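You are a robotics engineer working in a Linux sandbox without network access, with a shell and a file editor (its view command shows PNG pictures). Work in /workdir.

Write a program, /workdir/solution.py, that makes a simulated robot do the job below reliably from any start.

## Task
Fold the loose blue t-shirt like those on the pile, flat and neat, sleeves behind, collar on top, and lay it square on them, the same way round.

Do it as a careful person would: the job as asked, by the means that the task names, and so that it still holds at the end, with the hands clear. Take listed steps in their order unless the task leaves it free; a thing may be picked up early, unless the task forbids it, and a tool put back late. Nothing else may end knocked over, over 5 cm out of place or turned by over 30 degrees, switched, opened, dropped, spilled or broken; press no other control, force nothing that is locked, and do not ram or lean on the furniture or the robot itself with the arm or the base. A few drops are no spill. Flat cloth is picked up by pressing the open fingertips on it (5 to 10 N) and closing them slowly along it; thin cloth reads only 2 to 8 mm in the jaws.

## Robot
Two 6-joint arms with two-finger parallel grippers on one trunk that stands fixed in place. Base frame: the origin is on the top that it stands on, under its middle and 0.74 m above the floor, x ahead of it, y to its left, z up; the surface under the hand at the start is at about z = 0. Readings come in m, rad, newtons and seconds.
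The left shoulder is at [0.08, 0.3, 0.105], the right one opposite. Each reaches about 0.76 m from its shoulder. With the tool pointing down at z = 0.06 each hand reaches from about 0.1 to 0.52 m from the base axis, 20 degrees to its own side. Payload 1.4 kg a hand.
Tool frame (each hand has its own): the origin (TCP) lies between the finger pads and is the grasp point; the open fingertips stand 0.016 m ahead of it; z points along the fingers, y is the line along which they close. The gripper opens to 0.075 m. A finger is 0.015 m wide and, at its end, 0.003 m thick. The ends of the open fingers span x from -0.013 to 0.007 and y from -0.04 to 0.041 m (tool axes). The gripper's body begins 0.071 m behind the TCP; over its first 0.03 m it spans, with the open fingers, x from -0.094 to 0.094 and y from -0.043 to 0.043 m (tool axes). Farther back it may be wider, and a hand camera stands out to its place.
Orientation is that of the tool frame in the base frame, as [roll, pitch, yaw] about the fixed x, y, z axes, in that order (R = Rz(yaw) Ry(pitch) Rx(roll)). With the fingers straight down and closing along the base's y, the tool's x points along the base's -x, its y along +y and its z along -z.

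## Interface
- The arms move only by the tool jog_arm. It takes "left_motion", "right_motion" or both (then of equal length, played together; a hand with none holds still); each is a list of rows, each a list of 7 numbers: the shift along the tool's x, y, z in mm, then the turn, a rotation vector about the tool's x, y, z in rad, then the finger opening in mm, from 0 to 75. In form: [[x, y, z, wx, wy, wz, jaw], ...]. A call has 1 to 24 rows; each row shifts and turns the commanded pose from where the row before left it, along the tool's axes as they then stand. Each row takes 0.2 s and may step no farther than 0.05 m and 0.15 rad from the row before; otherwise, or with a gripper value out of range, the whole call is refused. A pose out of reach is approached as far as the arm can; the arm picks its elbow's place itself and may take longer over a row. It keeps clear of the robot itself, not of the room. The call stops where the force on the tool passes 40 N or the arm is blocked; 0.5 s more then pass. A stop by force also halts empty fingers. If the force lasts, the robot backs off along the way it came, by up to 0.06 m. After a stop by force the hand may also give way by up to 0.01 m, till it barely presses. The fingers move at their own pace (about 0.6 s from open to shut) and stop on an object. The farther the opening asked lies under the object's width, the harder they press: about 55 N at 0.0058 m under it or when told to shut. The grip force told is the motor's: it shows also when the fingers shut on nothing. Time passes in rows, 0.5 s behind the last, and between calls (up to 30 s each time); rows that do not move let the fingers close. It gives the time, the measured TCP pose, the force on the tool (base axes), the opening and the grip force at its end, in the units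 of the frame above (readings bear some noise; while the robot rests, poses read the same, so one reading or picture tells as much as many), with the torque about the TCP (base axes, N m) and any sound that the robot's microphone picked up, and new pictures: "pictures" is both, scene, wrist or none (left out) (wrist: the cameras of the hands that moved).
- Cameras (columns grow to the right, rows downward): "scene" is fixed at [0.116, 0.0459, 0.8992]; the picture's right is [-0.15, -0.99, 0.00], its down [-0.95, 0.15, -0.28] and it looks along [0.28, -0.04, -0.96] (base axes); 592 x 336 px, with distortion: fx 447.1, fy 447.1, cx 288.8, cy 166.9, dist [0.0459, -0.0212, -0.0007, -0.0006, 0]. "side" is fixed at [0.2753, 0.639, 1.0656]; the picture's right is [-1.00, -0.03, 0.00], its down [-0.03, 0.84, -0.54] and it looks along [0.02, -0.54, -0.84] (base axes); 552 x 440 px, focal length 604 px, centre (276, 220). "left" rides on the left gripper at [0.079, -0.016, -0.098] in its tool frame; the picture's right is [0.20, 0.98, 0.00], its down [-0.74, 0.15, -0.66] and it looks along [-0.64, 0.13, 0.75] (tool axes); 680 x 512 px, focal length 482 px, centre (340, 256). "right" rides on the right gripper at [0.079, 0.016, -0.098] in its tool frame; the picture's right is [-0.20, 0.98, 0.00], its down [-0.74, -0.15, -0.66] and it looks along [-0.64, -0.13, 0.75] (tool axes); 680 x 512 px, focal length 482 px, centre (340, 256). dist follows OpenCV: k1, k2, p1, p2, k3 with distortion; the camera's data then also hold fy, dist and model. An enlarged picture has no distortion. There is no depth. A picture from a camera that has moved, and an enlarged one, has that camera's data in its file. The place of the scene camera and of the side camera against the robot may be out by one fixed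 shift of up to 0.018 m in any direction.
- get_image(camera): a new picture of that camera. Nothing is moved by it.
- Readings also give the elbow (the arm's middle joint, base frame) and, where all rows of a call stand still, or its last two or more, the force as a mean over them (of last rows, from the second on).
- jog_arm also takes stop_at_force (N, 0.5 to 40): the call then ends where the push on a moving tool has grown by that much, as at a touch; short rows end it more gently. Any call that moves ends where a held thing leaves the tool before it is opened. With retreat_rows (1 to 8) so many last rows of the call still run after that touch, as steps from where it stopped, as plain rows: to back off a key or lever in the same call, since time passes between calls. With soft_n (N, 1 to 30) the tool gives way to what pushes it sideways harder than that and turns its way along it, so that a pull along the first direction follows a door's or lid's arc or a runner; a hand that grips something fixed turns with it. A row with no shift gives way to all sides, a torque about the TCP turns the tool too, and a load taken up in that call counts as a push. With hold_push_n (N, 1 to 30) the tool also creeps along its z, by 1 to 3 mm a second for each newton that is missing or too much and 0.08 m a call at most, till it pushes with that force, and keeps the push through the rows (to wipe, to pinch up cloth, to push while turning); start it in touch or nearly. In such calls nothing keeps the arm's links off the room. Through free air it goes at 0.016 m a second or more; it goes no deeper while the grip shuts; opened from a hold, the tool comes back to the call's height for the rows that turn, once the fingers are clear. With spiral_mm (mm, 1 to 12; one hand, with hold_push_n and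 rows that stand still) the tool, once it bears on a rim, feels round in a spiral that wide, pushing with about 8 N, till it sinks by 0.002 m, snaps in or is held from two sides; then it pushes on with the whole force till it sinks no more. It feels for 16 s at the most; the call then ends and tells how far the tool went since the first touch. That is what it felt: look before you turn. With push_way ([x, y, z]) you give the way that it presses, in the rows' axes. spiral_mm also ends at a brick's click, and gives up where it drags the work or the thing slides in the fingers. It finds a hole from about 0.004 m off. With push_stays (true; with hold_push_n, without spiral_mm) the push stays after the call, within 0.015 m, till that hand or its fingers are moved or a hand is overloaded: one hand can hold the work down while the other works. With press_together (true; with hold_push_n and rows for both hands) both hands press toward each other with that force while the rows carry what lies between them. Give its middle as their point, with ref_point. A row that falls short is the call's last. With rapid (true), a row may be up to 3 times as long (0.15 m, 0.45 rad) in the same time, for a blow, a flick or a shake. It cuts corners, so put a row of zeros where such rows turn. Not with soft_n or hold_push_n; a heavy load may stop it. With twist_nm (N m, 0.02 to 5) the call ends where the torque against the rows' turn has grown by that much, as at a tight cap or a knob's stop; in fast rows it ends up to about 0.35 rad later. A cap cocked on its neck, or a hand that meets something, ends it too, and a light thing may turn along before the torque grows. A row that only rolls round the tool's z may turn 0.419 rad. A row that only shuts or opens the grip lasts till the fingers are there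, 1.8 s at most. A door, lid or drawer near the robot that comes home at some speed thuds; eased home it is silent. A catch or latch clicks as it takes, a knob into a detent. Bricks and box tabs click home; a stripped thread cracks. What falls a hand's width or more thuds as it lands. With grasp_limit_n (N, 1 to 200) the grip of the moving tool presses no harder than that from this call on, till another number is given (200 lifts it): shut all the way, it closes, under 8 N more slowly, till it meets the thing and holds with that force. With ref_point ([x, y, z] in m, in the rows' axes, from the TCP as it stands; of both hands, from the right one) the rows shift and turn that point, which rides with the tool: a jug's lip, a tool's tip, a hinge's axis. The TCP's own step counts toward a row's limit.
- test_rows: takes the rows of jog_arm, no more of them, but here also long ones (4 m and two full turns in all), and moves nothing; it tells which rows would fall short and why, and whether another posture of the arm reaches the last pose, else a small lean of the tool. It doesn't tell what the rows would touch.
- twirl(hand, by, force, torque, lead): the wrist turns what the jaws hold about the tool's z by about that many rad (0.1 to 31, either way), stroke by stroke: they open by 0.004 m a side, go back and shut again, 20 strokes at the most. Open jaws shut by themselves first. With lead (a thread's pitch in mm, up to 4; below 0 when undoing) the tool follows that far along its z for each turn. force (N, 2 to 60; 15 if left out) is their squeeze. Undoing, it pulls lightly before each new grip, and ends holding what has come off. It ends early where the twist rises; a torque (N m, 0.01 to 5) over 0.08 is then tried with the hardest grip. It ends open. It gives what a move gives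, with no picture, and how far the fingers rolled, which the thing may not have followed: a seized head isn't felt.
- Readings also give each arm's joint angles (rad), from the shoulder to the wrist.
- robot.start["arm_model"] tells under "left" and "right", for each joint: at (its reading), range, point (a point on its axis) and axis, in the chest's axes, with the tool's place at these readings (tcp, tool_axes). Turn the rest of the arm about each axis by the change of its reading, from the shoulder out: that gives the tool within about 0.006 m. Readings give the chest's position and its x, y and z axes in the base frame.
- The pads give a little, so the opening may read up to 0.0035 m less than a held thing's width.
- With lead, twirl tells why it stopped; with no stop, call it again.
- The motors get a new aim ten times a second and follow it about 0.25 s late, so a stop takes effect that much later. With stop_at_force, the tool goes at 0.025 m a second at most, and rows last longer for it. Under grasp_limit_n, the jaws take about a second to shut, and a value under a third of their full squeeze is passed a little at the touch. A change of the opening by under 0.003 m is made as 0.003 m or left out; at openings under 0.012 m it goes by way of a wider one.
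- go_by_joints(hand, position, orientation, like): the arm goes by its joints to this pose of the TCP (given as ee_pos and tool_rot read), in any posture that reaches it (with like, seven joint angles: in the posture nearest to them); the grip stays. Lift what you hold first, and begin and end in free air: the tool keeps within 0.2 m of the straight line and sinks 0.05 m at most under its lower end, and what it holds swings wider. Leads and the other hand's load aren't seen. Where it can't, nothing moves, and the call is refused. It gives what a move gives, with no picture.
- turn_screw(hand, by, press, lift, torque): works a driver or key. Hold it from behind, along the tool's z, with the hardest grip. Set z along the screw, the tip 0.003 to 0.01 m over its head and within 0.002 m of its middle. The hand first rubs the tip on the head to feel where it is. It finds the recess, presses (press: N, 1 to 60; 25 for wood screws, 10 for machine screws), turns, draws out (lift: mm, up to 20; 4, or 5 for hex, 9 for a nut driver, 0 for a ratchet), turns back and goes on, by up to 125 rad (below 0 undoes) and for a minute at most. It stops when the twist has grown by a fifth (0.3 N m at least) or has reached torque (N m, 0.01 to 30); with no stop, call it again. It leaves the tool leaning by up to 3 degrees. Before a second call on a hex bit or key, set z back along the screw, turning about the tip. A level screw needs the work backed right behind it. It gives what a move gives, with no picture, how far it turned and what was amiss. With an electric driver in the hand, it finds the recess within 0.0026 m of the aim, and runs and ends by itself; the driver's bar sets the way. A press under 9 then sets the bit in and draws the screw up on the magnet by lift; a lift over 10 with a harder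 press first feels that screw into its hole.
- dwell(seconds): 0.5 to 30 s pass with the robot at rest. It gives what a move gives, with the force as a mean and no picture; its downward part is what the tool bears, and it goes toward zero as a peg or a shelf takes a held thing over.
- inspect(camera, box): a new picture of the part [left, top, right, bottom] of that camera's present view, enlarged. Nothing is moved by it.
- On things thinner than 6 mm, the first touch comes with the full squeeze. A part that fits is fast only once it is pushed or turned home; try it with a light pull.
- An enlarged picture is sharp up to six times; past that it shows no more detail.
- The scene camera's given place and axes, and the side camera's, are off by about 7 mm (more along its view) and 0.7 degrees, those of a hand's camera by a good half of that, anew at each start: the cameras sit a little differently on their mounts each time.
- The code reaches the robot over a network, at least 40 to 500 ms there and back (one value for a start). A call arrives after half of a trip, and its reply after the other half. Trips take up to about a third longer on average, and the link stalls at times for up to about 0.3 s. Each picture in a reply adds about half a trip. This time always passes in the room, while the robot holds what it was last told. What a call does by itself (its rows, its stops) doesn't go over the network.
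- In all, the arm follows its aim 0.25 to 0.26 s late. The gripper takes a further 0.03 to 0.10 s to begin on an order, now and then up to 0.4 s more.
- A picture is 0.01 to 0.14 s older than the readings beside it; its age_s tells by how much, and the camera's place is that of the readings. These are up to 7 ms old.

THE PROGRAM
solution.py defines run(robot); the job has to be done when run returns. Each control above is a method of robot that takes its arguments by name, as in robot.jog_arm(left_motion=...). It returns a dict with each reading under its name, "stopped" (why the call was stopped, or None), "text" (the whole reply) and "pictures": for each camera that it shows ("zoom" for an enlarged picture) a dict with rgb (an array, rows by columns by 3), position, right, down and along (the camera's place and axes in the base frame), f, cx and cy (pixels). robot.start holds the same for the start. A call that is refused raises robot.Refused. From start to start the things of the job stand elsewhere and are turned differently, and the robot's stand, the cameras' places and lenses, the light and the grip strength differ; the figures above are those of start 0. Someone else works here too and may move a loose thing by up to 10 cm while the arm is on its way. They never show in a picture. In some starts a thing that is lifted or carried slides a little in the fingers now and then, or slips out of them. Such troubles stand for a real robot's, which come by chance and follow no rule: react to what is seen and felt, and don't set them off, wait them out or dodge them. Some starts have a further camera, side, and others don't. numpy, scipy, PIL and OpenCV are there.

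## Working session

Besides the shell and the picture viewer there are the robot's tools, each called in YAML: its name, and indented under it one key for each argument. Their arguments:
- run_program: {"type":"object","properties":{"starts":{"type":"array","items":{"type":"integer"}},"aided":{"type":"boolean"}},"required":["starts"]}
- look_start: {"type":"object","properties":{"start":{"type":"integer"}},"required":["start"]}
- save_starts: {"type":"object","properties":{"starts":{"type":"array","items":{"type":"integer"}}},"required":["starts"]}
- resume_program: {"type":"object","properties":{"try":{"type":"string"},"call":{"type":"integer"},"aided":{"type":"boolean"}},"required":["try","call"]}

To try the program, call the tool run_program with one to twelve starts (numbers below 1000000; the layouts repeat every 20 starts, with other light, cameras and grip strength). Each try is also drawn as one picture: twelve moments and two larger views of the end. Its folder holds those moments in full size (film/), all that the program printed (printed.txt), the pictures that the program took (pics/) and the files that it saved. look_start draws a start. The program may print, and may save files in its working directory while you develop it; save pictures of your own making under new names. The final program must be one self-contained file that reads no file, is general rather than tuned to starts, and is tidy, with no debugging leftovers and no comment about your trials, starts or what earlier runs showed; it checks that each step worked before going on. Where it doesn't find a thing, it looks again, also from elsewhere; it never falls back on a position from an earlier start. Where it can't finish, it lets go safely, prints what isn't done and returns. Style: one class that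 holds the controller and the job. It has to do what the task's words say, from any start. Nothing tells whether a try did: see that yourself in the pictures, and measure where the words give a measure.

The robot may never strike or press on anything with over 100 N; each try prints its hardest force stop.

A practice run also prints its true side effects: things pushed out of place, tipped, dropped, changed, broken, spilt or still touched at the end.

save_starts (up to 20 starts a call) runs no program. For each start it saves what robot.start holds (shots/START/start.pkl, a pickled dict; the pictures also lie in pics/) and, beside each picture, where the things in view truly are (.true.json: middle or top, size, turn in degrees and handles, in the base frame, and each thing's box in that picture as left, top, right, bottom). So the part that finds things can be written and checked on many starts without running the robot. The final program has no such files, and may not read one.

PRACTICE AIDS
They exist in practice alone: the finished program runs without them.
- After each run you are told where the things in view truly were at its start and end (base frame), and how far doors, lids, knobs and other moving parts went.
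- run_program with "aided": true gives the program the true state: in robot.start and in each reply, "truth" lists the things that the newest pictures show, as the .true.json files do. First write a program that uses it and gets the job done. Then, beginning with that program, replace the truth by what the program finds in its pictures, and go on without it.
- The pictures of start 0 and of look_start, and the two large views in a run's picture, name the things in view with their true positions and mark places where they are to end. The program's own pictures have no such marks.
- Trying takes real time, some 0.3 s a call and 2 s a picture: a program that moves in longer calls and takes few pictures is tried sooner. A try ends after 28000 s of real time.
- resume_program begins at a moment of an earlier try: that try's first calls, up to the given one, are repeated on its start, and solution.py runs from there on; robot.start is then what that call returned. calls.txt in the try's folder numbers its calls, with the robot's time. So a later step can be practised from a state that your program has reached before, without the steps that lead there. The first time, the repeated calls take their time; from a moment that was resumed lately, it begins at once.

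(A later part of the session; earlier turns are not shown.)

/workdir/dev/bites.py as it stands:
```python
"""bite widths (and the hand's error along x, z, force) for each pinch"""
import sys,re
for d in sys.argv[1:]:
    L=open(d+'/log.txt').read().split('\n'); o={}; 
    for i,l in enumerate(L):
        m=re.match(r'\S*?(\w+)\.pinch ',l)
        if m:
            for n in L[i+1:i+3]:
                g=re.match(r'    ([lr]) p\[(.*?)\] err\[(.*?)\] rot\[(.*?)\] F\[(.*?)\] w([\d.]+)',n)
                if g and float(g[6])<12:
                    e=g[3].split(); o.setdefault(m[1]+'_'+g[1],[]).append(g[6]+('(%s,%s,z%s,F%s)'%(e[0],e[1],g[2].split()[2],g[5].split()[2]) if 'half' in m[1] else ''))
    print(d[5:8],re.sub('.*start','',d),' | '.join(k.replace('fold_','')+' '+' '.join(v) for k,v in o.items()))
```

```bash
cd /workdir; sed -n 420,580p dev/p2.py; cat dev/lab2.py dev/e24.py dev/mk.sh
```

```text
            cramped = max(0, swept[:, 0].max() - 0.64) + max(0, -apart(cv2.convexHull(swept)[:, 0], LEFT_FOOT))
            options.append((abs(swivel) + 30 * cramped, frame))
        return min(options, key=lambda option: option[0])[1]

    def drag(self, bundle, size, pile):
        """Pinches the folded shirt at its left side and draws it up onto the pile; says whether it got there."""
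        forward = GRIP / np.linalg.norm(GRIP)
        bearing = np.arctan2(forward[1], forward[0])
        outward = heading(bundle[2] + bearing)
        inner = place(bundle, *(forward * (size[1] / 2 / forward[1] - 0.043)), -0.001)
        R = tool(bundle[2] + bearing - np.pi / 2, 0.18, bundle[2] + bearing + np.pi)
        if not self.pinch({'left': (inner, outward, R, 66)}, 3.0, 0.07):
            self.let_go({'left': outward}, wipe=0.012, jaw=40)
            return False
        held = into(bundle, inner)
        goal = self.landing(pile)
        swivel = wrapped(goal[2] - bundle[2])
        frames = [swivelled(goal, PIVOT, -angle) for angle in swivel * np.linspace(1, 0, int(abs(swivel) / 0.08) + 2)]
        frames = [*np.linspace(bundle, np.r_[frames[0][:2], bundle[2]], 18, endpoint=False), *frames]
        spots = np.array([place(frame, *held) for frame in frames])
        way = np.r_[0, np.cumsum(np.linalg.norm(np.diff(spots, axis=0), axis=1))]
        height = self.P['height']
        lifts = np.interp(way, [0, 0.03, 0.07, way[-1] - 0.08, way[-1]], [0, 0.06, height, height, 0.062])
        path = []
        for frame, spot, z in zip(frames, spots, lifts):
            R = turn((frame[2] + bearing - np.pi / 2) * UP) @ turn([-0.1, 0, 0]) @ turn([0, 0.2 * min(1, z / 0.06), 0]) @ DOWN
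            path.append((spot + z * UP - TIP * R[:, 2], R, 0, FREE))
        self.note('held', into(bundle, self.tip('left')), swivel)
        path = path[:1] + self.line('left', *path[1:], step=0.02, start=path[0])
        self.carry({'left': path})
        short = np.linalg.norm(self.tip('left') - spots[-1])
        self.let_go({'left': heading(pile[2] + bearing)}, wipe=0.012, jaw=40, lift=0.09)
        return short < 0.11

    def bring_to_pile(self, bundle):
        """Turns the folded shirt the pile's way round, shoves it up beside it and draws it on; gives the pile's frame."""
        bundle, size = self.find_bundle(bundle, None)
        self.note('zoom', 'half')
        pile, fresh = self.find_pile(LOOKOUTS[0], bundle), True
        for shoves in range(12):
            goal = self.waiting_place(pile)
            # Clockwise, the fingertip next to the collar draws the cloth away from it and leaves it smooth.
            angle = wrapped(goal[2] - bundle[2] + 1) - 1
            goal[2] = bundle[2] + max(angle, -3.2)
            if abs(angle) > 0.9:
                goal[:2] = place(WORK, 0.24, 0.0)[:2]
            self.note('stage', goal)
            if not agree(bundle, goal, 0.014 + 0.002 * shoves, 0.06 + 0.01 * shoves):
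                self.shove(self.route(bundle, goal))
                (bundle, size), fresh = self.find_bundle(goal, pile), False
            elif not fresh:
                self.note('zoom', 'staged')
                pile, fresh = self.find_pile(pile, bundle), True
            elif self.drag(bundle, size, pile):
                return pile, size
            else:
                bundle, size = self.find_bundle(bundle, pile)
        raise GiveUp('the folded shirt cannot be brought onto the pile')

    def best_tug(self, laid, size, goal):
        """The point of the rim, its outward way, the pull on it and the turn that best bring the corners to their goal.

        Cloth only follows a pull that leads outward. Gives None if no pull within reach would help.
        """
        corners = box(size)
        wanted = (into(laid, out_of(goal, corners)) - corners).ravel()
        rims = [((u, side * size[1] / 2), (0, side)) for side in (1, -1) for u in (-0.07, -0.035, 0, 0.035, 0.06)]
        rims += [((-size[0] / 2, v), (-1, 0)) for v in np.linspace(-0.06, 0.06, 5)]
        rims += [((size[0] / 2 - 0.018, v), (1, 0)) for v in (-0.075, 0.075)]
        options = []
        for rim, outward in np.array(rims):
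            held = rim - 0.03 * outward
            spin = held[::-1] * [-1, 1] / (held @ held + 0.0056)
            motion = np.concatenate([np.eye(2) + np.outer((corner - held)[::-1] * [-1, 1], spin) for corner in corners])
            ways = np.array([outward + 0.8 * outward[::-1], outward - 0.8 * outward[::-1]]).T
            fit = lsq_linear(motion @ ways, wanted, bounds=(0, 0.05))
            pull = ways @ fit.x
            reach = np.hypot(*(out_of(laid, held) - self.model['left']['point'][0, :2]))
            if reach > 0.185 and fit.cost < 0.3 * wanted @ wanted:
                options.append((fit.cost + 0.3 * (pull @ outward[::-1]) ** 2, (rim, outward, pull, spin @ pull)))
        return min(options, key=lambda option: option[0])[1] if options else None

    def tug(self, laid, rim, outward, pull, spin):
        """Pinches the rim of the shirt on the pile and draws it toward its goal."""
        bearing = laid[2] + np.arctan2(outward[1], outward[0])
        spot = place(laid, *(rim - self.P['tug_depth'] * outward), PILE_TOP - 0.001)
        radial = self.radial('left', spot)
        R = tool(radial + wrapped(2 * (bearing + np.pi / 2 - radial)) / 2, self.P['tug_tilt'], bearing + np.pi)
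        self.note('tug', rim, outward, pull, spin)
        if self.pinch({'left': (spot, heading(bearing), R, self.P['tug_jaw'])}, 2.5):
            start = self.tip('left') + PILE_TOP * UP
            way = np.r_[out_of(np.array([0, 0, laid[2]]), pull + 0.012 * outward), 0]
            R0 = self.planned('left')[1]
            poses = [(start + t * way + z * UP, turn(t * spin * UP) @ R0) for t, z in
                     ((0, 0), (0.1, 0.012), (0.3, 0.022), (0.55, 0.025), (0.8, 0.024), (1, 0.02), (1, 0.02))]
            self.carry({'left': [(tip - TIP * R[:, 2], R, 0, FREE) for tip, R in poses]})
        self.let_go({'left': heading(bearing)}, wipe=0.012, jaw=40, lift=0.07)

    def see_laid(self, pile):
        """The frame of the shirt on the pile, from its print and its sides, and how far cloth juts out over the pile."""
        for _ in range(2):
            views = self.look_down(pile)
            laid, score = best_match(self.overview(views, 0.062), *self.motif, pile[2] + np.arange(-0.5, 0.5, 0.015))
            outline = silhouette(self.overview(views, 0.052), pile)
            if outline is not None and score > 0.35:
                (u, v), outline = into(pile, laid), into(pile, outline)
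                self.note('onpile', into(pile, laid), round(laid[2] - pile[2], 2), round(score, 2), outline.min(0), outline.max(0))
                self.note('tell', 'laid')
                v = (v + outline[:, 1].min() + outline[:, 1].max()) / 3
                return np.r_[place(pile, u, v)[:2], laid[2]], (np.abs(outline) - FOLDED / 2).max()
        raise GiveUp('the folded shirt is not to be seen on the pile')

    def square_up(self, pile, size):
        """Tugs the shirt on the pile till its corners lie over those of the pile."""
        goal = np.r_[place(pile, 0.004, 0.002)[:2], pile[2] + 0.045]
        for tugs in range(5):
            laid, jut = self.see_laid(pile)
            off = np.abs(into(goal, out_of(laid, box(size))) - box(size)).max()
            self.note('off', round(off, 3), round(jut, 3))
            tug = self.best_tug(laid, size, goal)
            if off < 0.013 + 0.002 * tugs or tugs == 4 or tug is None:
                break
            self.tug(laid, *tug)
        if off > 0.025 or jut > 0.04:
            raise GiveUp('the shirt does not lie square on the pile')

    # The job

    def withdraw(self):
        """Lets go of whatever is held and takes the hands clear."""
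        for hand in HANDS:
            self.anchor(hand)
            if self.planned(hand)[0][2] < 0.12:
                self.let_go({hand: FREE}, lift=0.09)
        self.go({hand: (np.array([0.36, 0.2 * side, 0.22]), tool(0.0), 75) for hand, side in SIDE.items()})

    def run(self):
        try:
            for hand in HANDS:
                self.anchor(hand)
            if not any(self.calibrate(self.put_right(0.022)) for _ in range(3)):
                raise GiveUp('the cameras do not agree on the shirt')
            shirt = self.fold_side('left', self.put_right(0.018), ONE_SLEEVE)
            shirt = self.fold_side('right', self.put_right(0.028, shirt), STRIP)
            self.note('zoom', 'sides')
            pile, size = self.bring_to_pile(self.fold_half(shirt))
            self.square_up(pile, size)
            self.note('oblique', pile)
        except (GiveUp, self.robot.Refused) as reason:
            print('Not done:', reason)
        self.withdraw()

    def note(self, *words):
        pass


import builtins, time, os, sys, json, pickle
_log=open('log.txt','w')
def print(*a,**k):
    builtins.print(*a,**k,file=_log); _log.flush()
np.set_printoptions(precision=3,suppress=True,linewidth=200)
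LAY={0.364:0,0.369:1,0.317:2,0.305:3,0.329:4,0.44:5,0.337:6,0.378:7,0.414:8,0.356:9,0.496:10,0.413:11,0.361:12,0.428:13,0.372:14,0.386:15,0.366:16,0.463:17,0.309:18,0.37:19}
class Lab(ShirtFolder):
    wrist=()
    P=dict(mirror=0.21,depth=0.044,jaw=64,tilt=0.05,push=3.0,lean=0.48,inset=0.006,splay=0.45,lay=0.421,wipe=0.015,offset=(-0.001,0.017),bias=0.06,height=0.12,tug_depth=0.034,tug_jaw=48,tug_tilt=0.14,shear=0.002,shove=3.5)
    def __init__(s,robot):
        super().__init__(robot); s.t0=time.time(); s.n=0; s.truth=robot.start.get('truth')
        jog=robot.jog_arm
        class Rb:
            def __getattr__(_,k): return getattr(robot,k)
            def jog_arm(_,**k):
                r=jog(**k)
                if r['stopped'] or 'out of reach' in r['text']: print('STOP',r['stopped'],[(np.round(r[h+'_joint angles'],2),r[h+'_contact_force']) for h in HANDS if h+'_motion' in k],r['text'][-200:] if not r['stopped'] else '')
                return r
        s.robot=Rb()
    def note(s,*a):
        if a[0]=='zoom': s.zoom(a[1],**{'half':dict(P=(0.3,0,0),half=0.24),'staged':dict(P=(0.42,0.22,0),half=0.24)}.get(a[1],{}))
        elif a[0]=='oblique':
            if not s.P.get('oblique'): return
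            pile=a[1]; c=np.array([pile[0],pile[1],0.05])
            s.go({'left':(np.array([0.2,0.55,0.3]),tool(0.9,0.3,0.9),75)})
            b=np.arctan2(c[1]+0.25,c[0]-0.2); s.go({'right':(c*[1,1,0]-0.3*heading(b)+0.11*UP,tool(b,0.6,b),75)})
            v=s.robot.get_image(camera='right')['pictures']['right']; uv=project(v,c[None])[0]
            r=s.robot.inspect(camera='right',box=[int(max(0,uv[0]-230)),int(max(0,uv[1]-130)),int(min(680,uv[0]+230)),int(min(512,uv[1]+130))]); cv2.imwrite('oblique.png',r['pictures']['zoom']['rgb'][...,::-1])
            s.park('right')
        elif a[0]=='tell':
            if s.truth: s.tell(a[1])
        else: print(*a)
    def chain(s):
        f=sys._getframe(2); o=[]
        while f and f.f_code.co_name not in('run','trial') and len(o)<3:
            if f.f_code.co_name!='<genexpr>': o.append(f.f_code.co_name)
            f=f.f_back
        return '.'.join(o[::-1])
    def play(s,paths,**kw):
        tag=s.chain()
        if any(tag.endswith(w) for w in s.wrist): kw['pictures']='wrist'
        ok=super().play(paths,**kw); r=s.last
        o='%s rt%.0f t%.1f %s'%(tag,time.time()-s.t0,r['time'],r['stopped'] or '')
        for h in paths:
            p,R=s.measured(h); c,C=paths[h][-1][:2]
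            o+='\n    %s p%s err%s rot%s F%s w%.1f'%(h[0],np.round(p*1000).astype(int),np.round((p-c)*1000).astype(int),np.round(np.degrees(turn_vector(R@C.T))).astype(int),np.round(r[h+'_contact_force']).astype(int),r[h+'_gripper_width']*1000)
        ex=[l for l in r['text'].split('\n') if not l.startswith(('left_','right_','chest','time:','left joints','right joints','stopped','pictures','stops so'))]
        print(o,*(['\n    >>',ex] if ex else []))
        for c,p in r.get('pictures',{}).items(): s.save(tag.split('.')[-1]+'_'+c,dict(p,name=c,q=s.joints(c)))
        return ok
    def save(s,name,p):
        f='%02d_%s'%(s.n,name); s.n+=1; p=s.corrected(p)
        cv2.imwrite(f+'.png',p['rgb'][...,::-1])
        json.dump({k:(v.tolist() if isinstance(v,np.ndarray) else v) for k,v in p.items() if k!='rgb'},open(f+'.json','w'))
    def snap(s,name):
        v=super().snap(name); s.save(s.chain().split('.')[-1]+'_'+name,v)
        return v
    def zoom(s,name,P=(0.33,0,0),half=0.3):
        c=s.robot.start['pictures']['scene']
        uv=project(c,np.array([P]))[0]; w=c['f']*half/np.linalg.norm(np.array(P)-c['position']); H,W=c['rgb'].shape[:2]
        box=[int(max(0,uv[0]-w)),int(max(0,uv[1]-w*.8)),int(min(W,uv[0]+w)),int(min(H,uv[1]+w*.8))]
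        r=s.robot.inspect(camera='scene',box=box); s.save(name,dict(r['pictures']['zoom'],name='scene'))
        if r.get('truth'): s.truth=r['truth']; print(name,s.shirt())
    def tell(s,name):
        r=s.robot.get_image(camera='scene' if name=='dragging' else 'left')
        if name=='dragging': s.save(name,dict(r['pictures']['scene'],name='scene')); print('hand',s.tip('left'))
        if r.get('truth'):
            s.truth=r['truth']; t=s.truth; t=t['things'] if isinstance(t,dict) else t
            print(name,s.shirt()); print('piles',[(x['centre'],x['yaw']) for x in t if 'yaw' in x])
    def checkpoint(s,name,**k):
        pickle.dump(dict(errors=s.errors,motif=s.motif,time=s.last['time'],**k),open(name+'.pkl','wb'))
    def shirt(s):
        t=s.truth; t=t['things'] if isinstance(t,dict) else t
        return ([x for x in t if x['name']=='blue t-shirt']+[None])[0]
    def true_frame(s):
        t=s.shirt(); oc=np.array(t['own_corners']); o=(oc[0]+oc[1])/2; a=np.array(t['neck'])-o
        return np.array([o[0],o[1],np.arctan2(a[1],a[0])])

def run(robot):
    try: trial(robot)
    except Exception:
        import traceback; print(traceback.format_exc()); builtins.print('EXC')
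VS=[dict(),dict(height=0.14)]
def trial(robot):
    b=Lab(robot); k=LAY[b.shirt()['centre'][0]]
    V=VS[[4,5,6,9,16,10,0,19,2,13,14,15].index(k)%2]
    b.P=dict(b.P,**V); print('variant',V)
    b.run()
cd /workdir; (cat dev/p1.py dev/p2.py dev/lab2.py; cat dev/$1.py) > solution.py
```

```bash
cd /workdir; python3 dev/ev.py runs/029_*; python3 dev/bites.py runs/029_*; python3 dev/stage.py runs/029_*; grep -l "STOP\|Not done" runs/029_*/log.txt runs/029_*/printed.txt; ls runs/029_start206
```

```text
200 u -103..91 neck 97,18 hem 82 80 v -97..107 mid 1 5 rot 0.06 top 0.081 low 52 pile moved [-1.  2.] {}
202 u -104..97 neck 104,7 hem 70 89 v -91..95 mid 5 2 rot 0.02 top 0.084 low 46 pile moved [-3.  4.] {}
204 u -89..107 neck 107,8 hem 99 86 v -91..98 mid 13 3 rot 0.00 top 0.082 low 52 pile moved [-0.  1.] {}
205 u -102..97 neck 90,4 hem 96 80 v -92..93 mid -2 0 rot -0.04 top 0.086 low 44 pile moved [-1.  0.] {'height': 0.14}
206 u -112..102 neck 82,-10 hem 109 36 v -151..82 mid -10 -34 rot -0.40 top 0.087 low 6 pile moved [0. 0.] {}
206 u -112..108 neck 94,14 hem 110 36 v -150..100 mid -4 -25 rot -0.39 top 0.088 low 7 pile moved [0. 0.] {}
209 u -91..93 neck 95,3 hem 88 85 v -97..91 mid 6 -3 rot 0.01 top 0.087 low 55 pile moved [-1.  0.] {'height': 0.14}
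210 u -107..96 neck 96,13 hem 71 80 v -87..101 mid -1 7 rot 0.01 top 0.078 low 53 pile moved [0. 0.] {'height': 0.14}
213 u -103..102 neck 99,5 hem 67 80 v -93..83 mid 3 -5 rot 0.02 top 0.081 low 51 pile moved [0. 0.] {'height': 0.14}
214 u -119..85 neck 89,-7 hem 69 71 v -112..95 mid -11 -8 rot -0.08 top 0.086 low 45 pile moved [0. 0.] {}
215 u -103..99 neck 94,10 hem 77 70 v -84..101 mid 0 8 rot -0.01 top 0.083 low 44 pile moved [-1.  1.] {'height': 0.14}
216 u -112..99 neck 101,3 hem 98 60 v -88..98 mid -1 5 rot -0.04 top 0.077 low 47 pile moved [0. 0.] {}
219 u -116..84 neck 90,7 hem 79 68 v -89..96 mid -8 4 rot -0.01 top 0.083 low 44 pile moved [0. 0.] {'height': 0.14}
219 u -97..98 neck 101,7 hem 87 86 v -90..97 mid 6 4 rot 0.06 top 0.08 low 44 pile moved [0. 0.] {'height': 0.14}
029 200 lay_flap_l 2.6 | lay_flap_r 2.6 | take_shoulders_l 5.9 | take_shoulders_r 3.0 | drag_l 6.9
029 202 lay_flap_l 2.1 | lay_flap_r 3.0 | take_shoulders_l 2.8 | take_shoulders_r 3.7 | drag_l 5.1
029 204 lay_flap_l 2.9 | lay_flap_r 2.9 | take_shoulders_l 3.2 | take_shoulders_r 2.5 | drag_l 8.3
029 205 lay_flap_l 2.6 | lay_flap_r 2.6 | take_shoulders_l 3.1 | take_shoulders_r 2.6 | drag_l 6.2
029 206 lay_flap_l 2.0 | lay_flap_r 2.2 | take_shoulders_l 6.2 | take_shoulders_r 3.4 | drag_l 4.1 | tug_l 6.2
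029 209 lay_flap_l 2.7 | lay_flap_r 2.1 | take_shoulders_l 3.3 3.6 | take_shoulders_r 1.8 2.7 | drag_l 8.4
029 210 lay_flap_l 1.8 | lay_flap_r 2.5 | take_shoulders_l 4.7 | take_shoulders_r 3.6 | drag_l 6.8
029 213 lay_flap_l 2.0 | lay_flap_r 2.0 | take_shoulders_l 4.3 | take_shoulders_r 4.9 | drag_l 6.1
029 214 lay_flap_l 2.3 | lay_flap_r 2.5 | take_shoulders_l 4.3 | take_shoulders_r 3.4 | drag_l 6.5
029 215 lay_flap_l 1.5 | lay_flap_r 2.7 | take_shoulders_l 2.7 | take_shoulders_r 1.5 | drag_l 5.4
029 216 lay_flap_l 2.6 | lay_flap_r 2.0 | take_shoulders_l 4.3 | take_shoulders_r 2.6 | drag_l 7.6
029 219 lay_flap_l 2.0 | lay_flap_r 2.3 | take_shoulders_l 2.9 | take_shoulders_r 2.7 | drag_l 6.7 | tug_l 6.7
200 |   -0 w 183 180 |   -1 w 173 175 L 206 hem  20  17 -12 sk  -2 z 47 |   -2 w 174 178 L 203 hem  19  20 -12 sk  -4 z 46 |   10 w 201 185 L 198 hem  17  10 -17 sk   7 z 81
202 |   -0 w 181 154 |    2 w 173 171 L 206 hem  25 -15  -0 sk   6 z 40 |   -1 w 176 169 L 206 hem  25 -16   1 sk   6 z 39 |    5 w 187 171 L 200 hem  25 -17 -10 sk  21 z 84
204 |   -1 w 184 154 |   -1 w 159 162 L 200 hem  19  19  -8 sk  -1 z 49 |   -1 w 180 160 L 196 hem  15  12  -1 sk  -9 z 38 |    5 w 190 163 L 194 hem  14  13 -14 sk   4 z 82
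205 |   -1 w 183 179 |   -3 w 173 175 L 200 hem  14  19 -11 sk  -1 z 47 |   -6 w 175 173 L 196 hem   8  22 -10 sk   5 z 45 |    6 w 182 174 L 185 hem   1  11 -15 sk   7 z 86
206 |    1 w 182 136 |   14 w 136 154 L 200 hem  26  33 -14 sk   5 z 47 |   -3 w 171 153 L 199 hem  27  40 -28 sk  18 z 42 |   46 w 194 162 L 159 hem -25  43 -42 sk  -3 z 87
209 |    2 w 196 179 |   -1 w 173 183 L 195 hem  14  21  -7 sk  -0 z 55 |   -9 w 175 185 L 192 hem  14  15  -9 sk   5 z 50 |    4 w 183 188 L 187 hem   9   4  -2 sk   2 z 87
210 |    0 w 184 168 |   -3 w 167 174 L 209 hem  24   9  -7 sk   6 z 44 |   -7 w 176 175 L 206 hem  21   7  -7 sk   5 z 42 |    6 w 189 177 L 199 hem  21  -8 -17 sk   8 z 78
213 |    0 w 183 172 |   -6 w 180 178 L 209 hem  29  -4   1 sk  -2 z 48 |  -11 w 178 176 L 212 hem  30  -2  -1 sk   1 z 45 |    7 w 162 176 L 200 hem  26 -10  -5 sk   6 z 81
214 |    3 w 189 177 |  -11 w 187 189 L 210 hem  24   5  -4 sk  -0 z 46 |   -5 w 179 186 L 209 hem  22  -1   1 sk  -6 z 47 |    7 w 198 187 L 190 hem  17 -13 -17 sk  22 z 86
215 |   -3 w 188 168 |   -5 w 167 186 L 203 hem  23  17  -7 sk  -2 z 43 |   -7 w 175 181 L 199 hem  20  14  -2 sk  -3 z 43 |    4 w 179 185 L 194 hem  20   5  -5 sk   5 z 83
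216 |   -1 w 183 186 |   -7 w 180 176 L 205 hem  21  37 -13 sk   5 z 50 |  -14 w 181 174 L 207 hem  23  37 -15 sk   6 z 45 |    1 w 180 176 L 205 hem  21  31 -15 sk   7 z 77
219 |   -3 w 189 157 |    3 w 177 164 L 204 hem  17  16  -4 sk   2 z 50 |   -5 w 168 162 L 202 hem  16  18 -10 sk   4 z 45 |    3 w 185 166 L 196 hem  16  10 -17 sk  17 z 83
neck v, top w, low w, neck-low, neck-hem, hem skew, hem v, fold skew, z
sides [ -0. 185. 168. 421. 411.  15.   2.   9.  30.] [ 2.  4. 14.  4.  5. 14.  4.  7.  4.]
half [ -2. 171. 174. 204.  21.  15.  -7.   1.  47.] [ 6. 12. 10.  4.  5. 14.  5.  3.  4.]
staged [ -6. 176. 173. 202.  20.  14.  -8.   2.  44.] [ 4.  4. 10.  6.  6. 15.  8.  7.  3.]
laid [  9. 186. 176. 192.  14.   7. -15.   9.  83.] [11. 10.  9. 12. 13. 17. 10.  7.  3.]
runs/029_start206/log.txt
runs/029_start209/log.txt
runs/029_start216/log.txt
00_find_shirt_scene.json
00_find_shirt_scene.png
01_undisturbed_scene.json
01_undisturbed_scene.png
02_find_shirt_scene.json
02_find_shirt_scene.png
03_undisturbed_scene.json
03_undisturbed_scene.png
04_find_shirt_scene.json
04_find_shirt_scene.png
05_calibrate_scene.json
05_calibrate_scene.png
06_calibrate_left.json
06_calibrate_left.png
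07_calibrate_left.json
07_calibrate_left.png
08_calibrate_left.json
08_calibrate_left.png
09_calibrate_right.json
09_calibrate_right.png
10_calibrate_right.json
10_calibrate_right.png
11_calibrate_right.json
11_calibrate_right.png
12_undisturbed_scene.json
12_undisturbed_scene.png
13_find_shirt_scene.json
13_find_shirt_scene.png
14_undisturbed_scene.json
14_undisturbed_scene.png
15_find_shirt_scene.json
15_find_shirt_scene.png
16_find_shirt_scene.json
16_find_shirt_scene.png
17_undisturbed_scene.json
17_undisturbed_scene.png
18_find_shirt_scene.json
18_find_shirt_scene.png
19_undisturbed_scene.json
19_undisturbed_scene.png
20_find_shirt_scene.json
20_find_shirt_scene.png
21_sides.json
21_sides.png
22_find_shirt_scene.json
22_find_shirt_scene.png
23_find_shirt_scene.json
23_find_shirt_scene.png
24_undisturbed_scene.json
24_undisturbed_scene.png
25_find_hem_scene.json
25_find_hem_scene.png
26_look_down_left.json
26_look_down_left.png
27_look_down_left.json
27_look_down_left.png
28_half.json
28_half.png
29_look_down_left.json
29_look_down_left.png
30_look_down_left.json
30_look_down_left.png
31_look_down_left.json
31_look_down_left.png
32_look_down_left.json
32_look_down_left.png
33_look_down_left.json
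33_look_down_left.png
34_look_down_left.json
34_look_down_left.png
35_look_down_left.json
35_look_down_left.png
36_look_down_left.json
36_look_down_left.png
37_staged.json
37_staged.png
38_look_down_left.json
38_look_down_left.png
39_look_down_left.json
39_look_down_left.png
40_look_down_left.json
40_look_down_left.png
41_look_down_left.json
41_look_down_left.png
42_look_down_left.json
42_look_down_left.png
43_look_down_left.json
43_look_down_left.png
calls.txt
film
film.png
log.txt
pics
printed.txt
solution.py
```

```bash
cd /workdir; grep -n -A60 "^half" runs/029_start206/log.txt | cut -c1-330 | head -150; grep -B6 -A6 "STOP" runs/029_start216/log.txt runs/029_start209/log.txt | cut -c1-260
```

```text
162:half {'name': 'blue t-shirt', 'centre': [0.291, -0.032, 0.017], 'corners': [[0.393, 0.035, 0.008], [0.191, 0.049, 0.027], [0.177, -0.086, 0.018], [0.371, -0.117, 0.013]], 'top_z': 0.047, 'own_corners': [[0.189, -0.056, 0.006], [0.233, 0.041, 0.016], [0.255, -0.073, 0.011], [0.314, -0.097, 0.014]], 'lies_open': 0.24, 'neck': 
163-see_folded.look_down.go rt495 t193.3 
164-    l p[244 470 251] err[-1 -1 -1] rot[0 0 0] F[2 2 2] w0.0
165-see_folded.look_down.go rt496 t195.3 
166-    l p[243 467 252] err[-1 -4  0] rot[ 0  0 -1] F[2 2 3] w75.0
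167-see_folded.look_down.go rt498 t197.0 
168-    l p[275 423 251] err[-1 -5 -1] rot[ 0  0 -2] F[ 0 -1 -2] w0.0
169-see_folded.look_down.go rt501 t198.9 
170-    l p[275 424 251] err[-1 -4 -2] rot[ 0  0 -1] F[-1 -2 -3] w75.0
171-folded [ 0.3    0.421 -0.259] [0.222 0.189] 0.79 0.7
172-stage [ 0.32   0.02  -0.106]
173-shove.hover.go rt505 t204.7 
174-    l p[278 -28  77] err[ 0 -5  5] rot[-1 -1 -1] F[-6  4 -2] w75.0
175-bring_to_pile.shove.press rt521 t207.7 
176-    l p[276 -25  24] err[-1 -1  2] rot[ 0 -1 -1] F[1 1 7] w75.0
177-bring_to_pile.shove rt600 t216.4 
178-    l p[319  22  23] err[-1  2  1] rot[1 0 1] F[ 2 -5  6] w74.9
179-bring_to_pile.shove.rise rt615 t218.0 
180-    l p[326  15  90] err[ 6 -5 -2] rot[ 0 -1  0] F[ 0  0 -2] w75.0
181-see_folded.look_down.go rt624 t228.1 
182-    l p[317  44 251] err[-2 -2 -2] rot[ 0 -1 -1] F[ 5 -3  4] w0.0
183-see_folded.look_down.go rt626 t230.0 
184-    l p[319  44 252] err[ 0 -2 -1] rot[0 0 0] F[ 3 -2  3] w75.0
185-folded [0.311 0.033 0.02 ] [0.206 0.19 ] 0.8 0.82
186-stage [ 0.352  0.168 -0.199]
187-shove.hover.go rt632 t236.2 
188-    l p[308  32  78] err[-3 -1  6] rot[0 0 1] F[-6  6 -3] w75.0
189-bring_to_pile.shove.press rt653 t239.2 
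190-    l p[311  33  24] err[0 0 2] rot[ 0 -1 -1] F[0 1 7] w75.0
191-bring_to_pile.shove rt683 t242.4 
192-    l p[352 168  22] err[0 0 0] rot[1 0 0] F[ 4 -4  6] w74.8
193-bring_to_pile.shove.rise rt694 t244.1 
194-    l p[357 167  91] err[ 5 -1 -1] rot[ 0 -1  0] F[ 0  0 -2] w75.0
195-see_folded.look_down.go rt698 t250.7 
196-    l p[341 190 253] err[ 0 -1  0] rot[ 0 -1 -1] F[2 0 3] w0.0
197-see_folded.look_down.go rt700 t252.7 
198-    l p[341 190 253] err[ 0 -1  0] rot[0 0 0] F[3 0 2] w74.5
199-folded [ 0.347  0.164 -0.262] [0.205 0.189] 0.83 0.82
200-stage [ 0.352  0.168 -0.199]
201-staged {'name': 'blue t-shirt', 'centre': [0.33, 0.165, 0.015], 'corners': [[0.443, 0.225, 0.007], [0.273, 0.268, 0.009], [0.211, 0.127, 0.007], [0.407, 0.057, 0.018]], 'top_z': 0.042, 'own_corners': [[0.432, 0.162, 0.006], [0.364, 0.078, 0.018], [0.376, 0.193, 0.011], [0.325, 0.233, 0.014]], 'lies_open': 0.24, 'neck': [0.43
202-see_folded.look_down.go rt704 t257.2 
203-    l p[273 425 252] err[-2 -3 -1] rot[ 1  0 -1] F[2 2 2] w0.0
204-see_folded.look_down.go rt706 t259.1 
205-    l p[273 424 251] err[-2 -4 -1] rot[ 0  0 -1] F[1 1 2] w74.9
206-folded [ 0.3    0.422 -0.252] [0.224 0.189] 0.9 0.7
207-stage [ 0.355  0.169 -0.192]
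208-pinch.hover.go rt712 t266.9 
209-    l p[337 257  92] err[ 1 -1  1] rot[0 0 0] F[-6  1 -3] w65.9
210-drag.pinch.press rt726 t270.1 
211-    l p[335 259  22] err[-1  1  1] rot[ 1 -1 -1] F[-2  0  8] w65.7
212-bring_to_pile.drag.pinch rt766 t271.7 
213-    l p[337 247  19] err[ 1 -5 -1] rot[-1  0  0] F[0 1 4] w53.9
214-bring_to_pile.drag.pinch rt796 t274.5 
215-    l p[341 228  21] err[ 2 -2  6] rot[-1 -1  0] F[-7  4  4] w4.1
216-held [-0.021  0.057] 0.07009070593685252
217-bring_to_pile.drag.carry rt840 t280.2 
218-    l p[293 492  80] err[-3 -6  3] rot[ 3 -5  0] F[1 1 3] w4.1
219-bring_to_pile.drag.let_go rt854 t283.2 
220-    l p[291 515 164] err[-2  0 -2] rot[ 11 -13  -1] F[ 0 -1 -3] w40.0
221-see_laid.look_down.go rt858 t289.9 
222-    l p[273 428 251] err[-3  0 -2] rot[0 0 0] F[2 1 3] w0.0
runs/029_start216/log.txt-take_shoulders.pinch.press rt367 t161.6 
runs/029_start216/log.txt-    l p[514  16  22] err[ 1 -6 -1] rot[-4 -6  1] F[2 0 2] w64.0
runs/029_start216/log.txt-    r p[ 489 -155   28] err[0 0 5] rot[ 0 -1  0] F[-1 -2  6] w64.4
runs/029_start216/log.txt-fold_half.take_shoulders.pinch rt373 t163.3 
runs/029_start216/log.txt-    l p[493  17  18] err[-14  -3  -4] rot[-2 -2  0] F[2 0 2] w52.1
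runs/029_start216/log.txt-    r p[ 487 -153   27] err[ 3 -1  5] rot[ 1 -1  0] F[10 -2  7] w52.1
runs/029_start216/log.txt:STOP stopped in row 5 (right hand): the force on the tool passed its limit at 40 N (the readings are from after the stop); the commanded pose is now the measured one [(array([ 0.47,  1.08,  0.  ,  0.61,  1.26,  1.09, -0.65]), [6.9, -3
runs/029_start216/log.txt-fold_half.take_shoulders.pinch rt402 t167.2 
runs/029_start216/log.txt-    l p[493  19  15] err[ 0  5 -1] rot[-2 -2  0] F[0 0 0] w22.8
runs/029_start216/log.txt-    r p[ 484 -154   24] err[ 26 -16   9] rot[ 0 -2 -1] F[-1  0  0] w29.4
runs/029_start216/log.txt-fold_half.take_shoulders.let_go rt422 t169.7 
runs/029_start216/log.txt-    l p[502  21  50] err[ 0 -2 -5] rot[-2 -3  2] F[ 3 -2 -1] w30.0
runs/029_start216/log.txt-    r p[ 495 -157   71] err[2 1 7] rot[ 0 -1  1] F[-12   0  -3] w29.7
--
runs/029_start209/log.txt-fold_half.take_shoulders.pinch rt447 t184.4 
runs/029_start209/log.txt-    l p[496  10  23] err[-2 -3  1] rot[-2 -3  0] F[-8  5  0] w52.2
runs/029_start209/log.txt-    r p[ 478 -165   31] err[5 0 9] rot[ 1 -1  0] F[ 8 -3  9] w52.5
runs/029_start209/log.txt-fold_half.take_shoulders.pinch rt466 t187.2 
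runs/029_start209/log.txt-    l p[472   6  21] err[-2 -2  5] rot[-1  1  0] F[10 -4  8] w3.3
runs/029_start209/log.txt-    r p[ 457 -148   26] err[10  2 10] rot[ 1 -2 -1] F[ 7 -1  9] w1.8
runs/029_start209/log.txt:STOP stopped in row 6 (right hand): the held thing left the tool; the commanded pose is now the measured one [(array([ 0.52,  0.97,  0.  ,  0.79,  1.01,  1.17, -0.72]), [-2.3, 1.1, -0.4]), (array([ 0.25,  0.6 ,  0.  ,  1.44,  0.72,  1
runs/029_start209/log.txt-fold_half.lay_over.carry rt495 t191.5 
runs/029_start209/log.txt-    l p[515   1  31] err[-60  11  -7] rot[ 3 15  0] F[0 0 0] w3.0
runs/029_start209/log.txt-    r p[ 508 -156   38] err[-52   7   1] rot[ 2 13  0] F[0 0 1] w0.0
runs/029_start209/log.txt-fold_half.lay_over.let_go rt504 t193.7 
runs/029_start209/log.txt-    l p[523   0  76] err[-2  0 -4] rot[-2 -2  1] F[11 -6  2] w30.3
runs/029_start209/log.txt-    r p[ 519 -156   91] err[2 2 2] rot[ 0 -1  0] F[-8  0 -2] w30.0
```

```bash
cd /workdir; cat dev/seq.py; python3 dev/seq.py /tmp/s206.png 4 runs/029_start206 26 43
```

```text
"""usage: seq.py out cols run first last [pattern]: rectified scene pictures of one run"""
import sys,glob,re,os; sys.path.insert(0,'/workdir/dev')
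from base import *
X0,X1,Y0,Y1=[float(v) for v in os.environ.get('BOX','0.02,0.64,-0.3,0.32').split(',')]; RES=float(os.environ.get('RES',0.0018))
out,cols,d,a,b=sys.argv[1],int(sys.argv[2]),sys.argv[3],int(sys.argv[4]),int(sys.argv[5]); pat=sys.argv[6] if len(sys.argv)>6 else 'find_shirt|sides|half|hem'; ims=[]
for f in sorted(glob.glob(d+'/[0-9]*_*.png'),key=lambda f:int(os.path.basename(f).split('_')[0])):
    n=os.path.basename(f)
    if a<=int(n.split('_')[0])<=b and re.search(pat,n):
        im=topview(loadcam(f),X0,X1,Y0,Y1,float(os.environ.get('Z',0.005)),RES)[...,::-1].copy(); im=(255*(im/255.)**0.7).astype(np.uint8)
        cv2.putText(im,n[:-4],(3,14),0,0.5,(0,0,200),2); ims.append(im)
while len(ims)%cols: ims.append(ims[0]*0)
cv2.imwrite(out,np.vstack([np.hstack(ims[i:i+cols]) for i in range(0,len(ims),cols)]))
```

```bash
cd /workdir; BOX=0.1,0.55,-0.22,0.25 RES=0.0011 python3 dev/seq.py /tmp/a.png 3 runs/029_start206 18 37 'sides|find_shirt|hem|half|26_look|33_look'; BOX=0.12,0.55,0.0,0.6 Z=0.03 RES=0.0013 python3 dev/seq.py /tmp/b.png 3 runs/029_start206 35 43 '35_look|staged|40_look|42_look'; sed -n 222,260p runs/029_start206/log.txt | cut -c1-420; cat runs/029_start206/printed.txt
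```

```text
    l p[273 428 251] err[-3  0 -2] rot[0 0 0] F[2 1 3] w0.0
see_laid.look_down.go rt859 t291.8 
    l p[273 426 251] err[-3 -2 -2] rot[-1  0  0] F[0 2 1] w75.0
onpile [0.005 0.003] 0.07 0.83 [-0.105 -0.134] [0.128 0.093]
laid {'name': 'blue t-shirt', 'centre': [0.29, 0.393, 0.054], 'corners': [[0.405, 0.427, 0.048], [0.265, 0.509, 0.073], [0.172, 0.376, 0.046], [0.307, 0.258, 0.006]], 'top_z': 0.087, 'own_corners': [[0.386, 0.323, 0.046], [0.3, 0.278, 0.024], [0.349, 0.382, 0.056], [0.279, 0.491, 0.052]], 'lies_open': 0.27, 'neck': [0.374, 0.386, 0.043]}
piles [([0.297, 0.416, 0.031], -104.0), ([0.293, 0.407, 0.01], -107.0)]
off 0.017 0.04
tug [0.    0.095] [0. 1.] [0.003 0.015] -0.01829407610500809
pinch.hover.go rt867 t301.7 
    l p[311 490 107] err[-6 -4  3] rot[-1  1  1] F[-4 -3 -1] w48.0
tug.pinch.press rt878 t304.8 
    l p[317 495  60] err[ 0  1 -1] rot[ 0 -1  0] F[0 0 4] w48.0
square_up.tug.pinch rt889 t306.4 
    l p[316 483  59] err[ 0 -5 -1] rot[-2  0  1] F[5 7 6] w35.6
square_up.tug.pinch rt909 t309.2 
    l p[315 472  61] err[ 2 -3  4] rot[-1 -1  1] F[4 5 7] w6.2
square_up.tug.carry rt921 t311.4 
    l p[320 492  79] err[-4 -5  1] rot[ 0 -1  0] F[-5 -5 -2] w5.2
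square_up.tug.let_go rt957 t318.9 
    l p[325 514 145] err[-2  0 -3] rot[  8 -10   1] F[ 0 -1 -2] w40.2
see_laid.look_down.go rt962 t325.9 
    l p[273 427 251] err[-3 -1 -2] rot[ 1  0 -1] F[2 2 2] w0.0
see_laid.look_down.go rt964 t327.8 
    l p[273 427 252] err[-3 -2 -1] rot[-1  0  0] F[1 1 2] w75.0
onpile [0.009 0.019] 0.1 0.79 [-0.107 -0.136] [0.13  0.112]
laid {'name': 'blue t-shirt', 'centre': [0.294, 0.4, 0.054], 'corners': [[0.418, 0.456, 0.043], [0.276, 0.524, 0.069], [0.174, 0.385, 0.051], [0.306, 0.259, 0.007]], 'top_z': 0.088, 'own_corners': [[0.387, 0.323, 0.046], [0.3, 0.278, 0.025], [0.351, 0.382, 0.056], [0.293, 0.512, 0.047]], 'lies_open': 0.29, 'neck': [0.392, 0.407, 0.043]}
piles [([0.297, 0.416, 0.031], -104.0), ([0.293, 0.407, 0.01], -107.0)]
off 0.01 0.041
Not done: the shirt does not lie square on the pile
withdraw.go rt973 t339.8 
    l p[360 201 218] err[1 1 1] rot[ 0 -1  0] F[-5  2 -5] w75.0
    r p[ 357 -197  219] err[-3  3  3] rot[0 0 0] F[-4 -1 -4] w74.3
```

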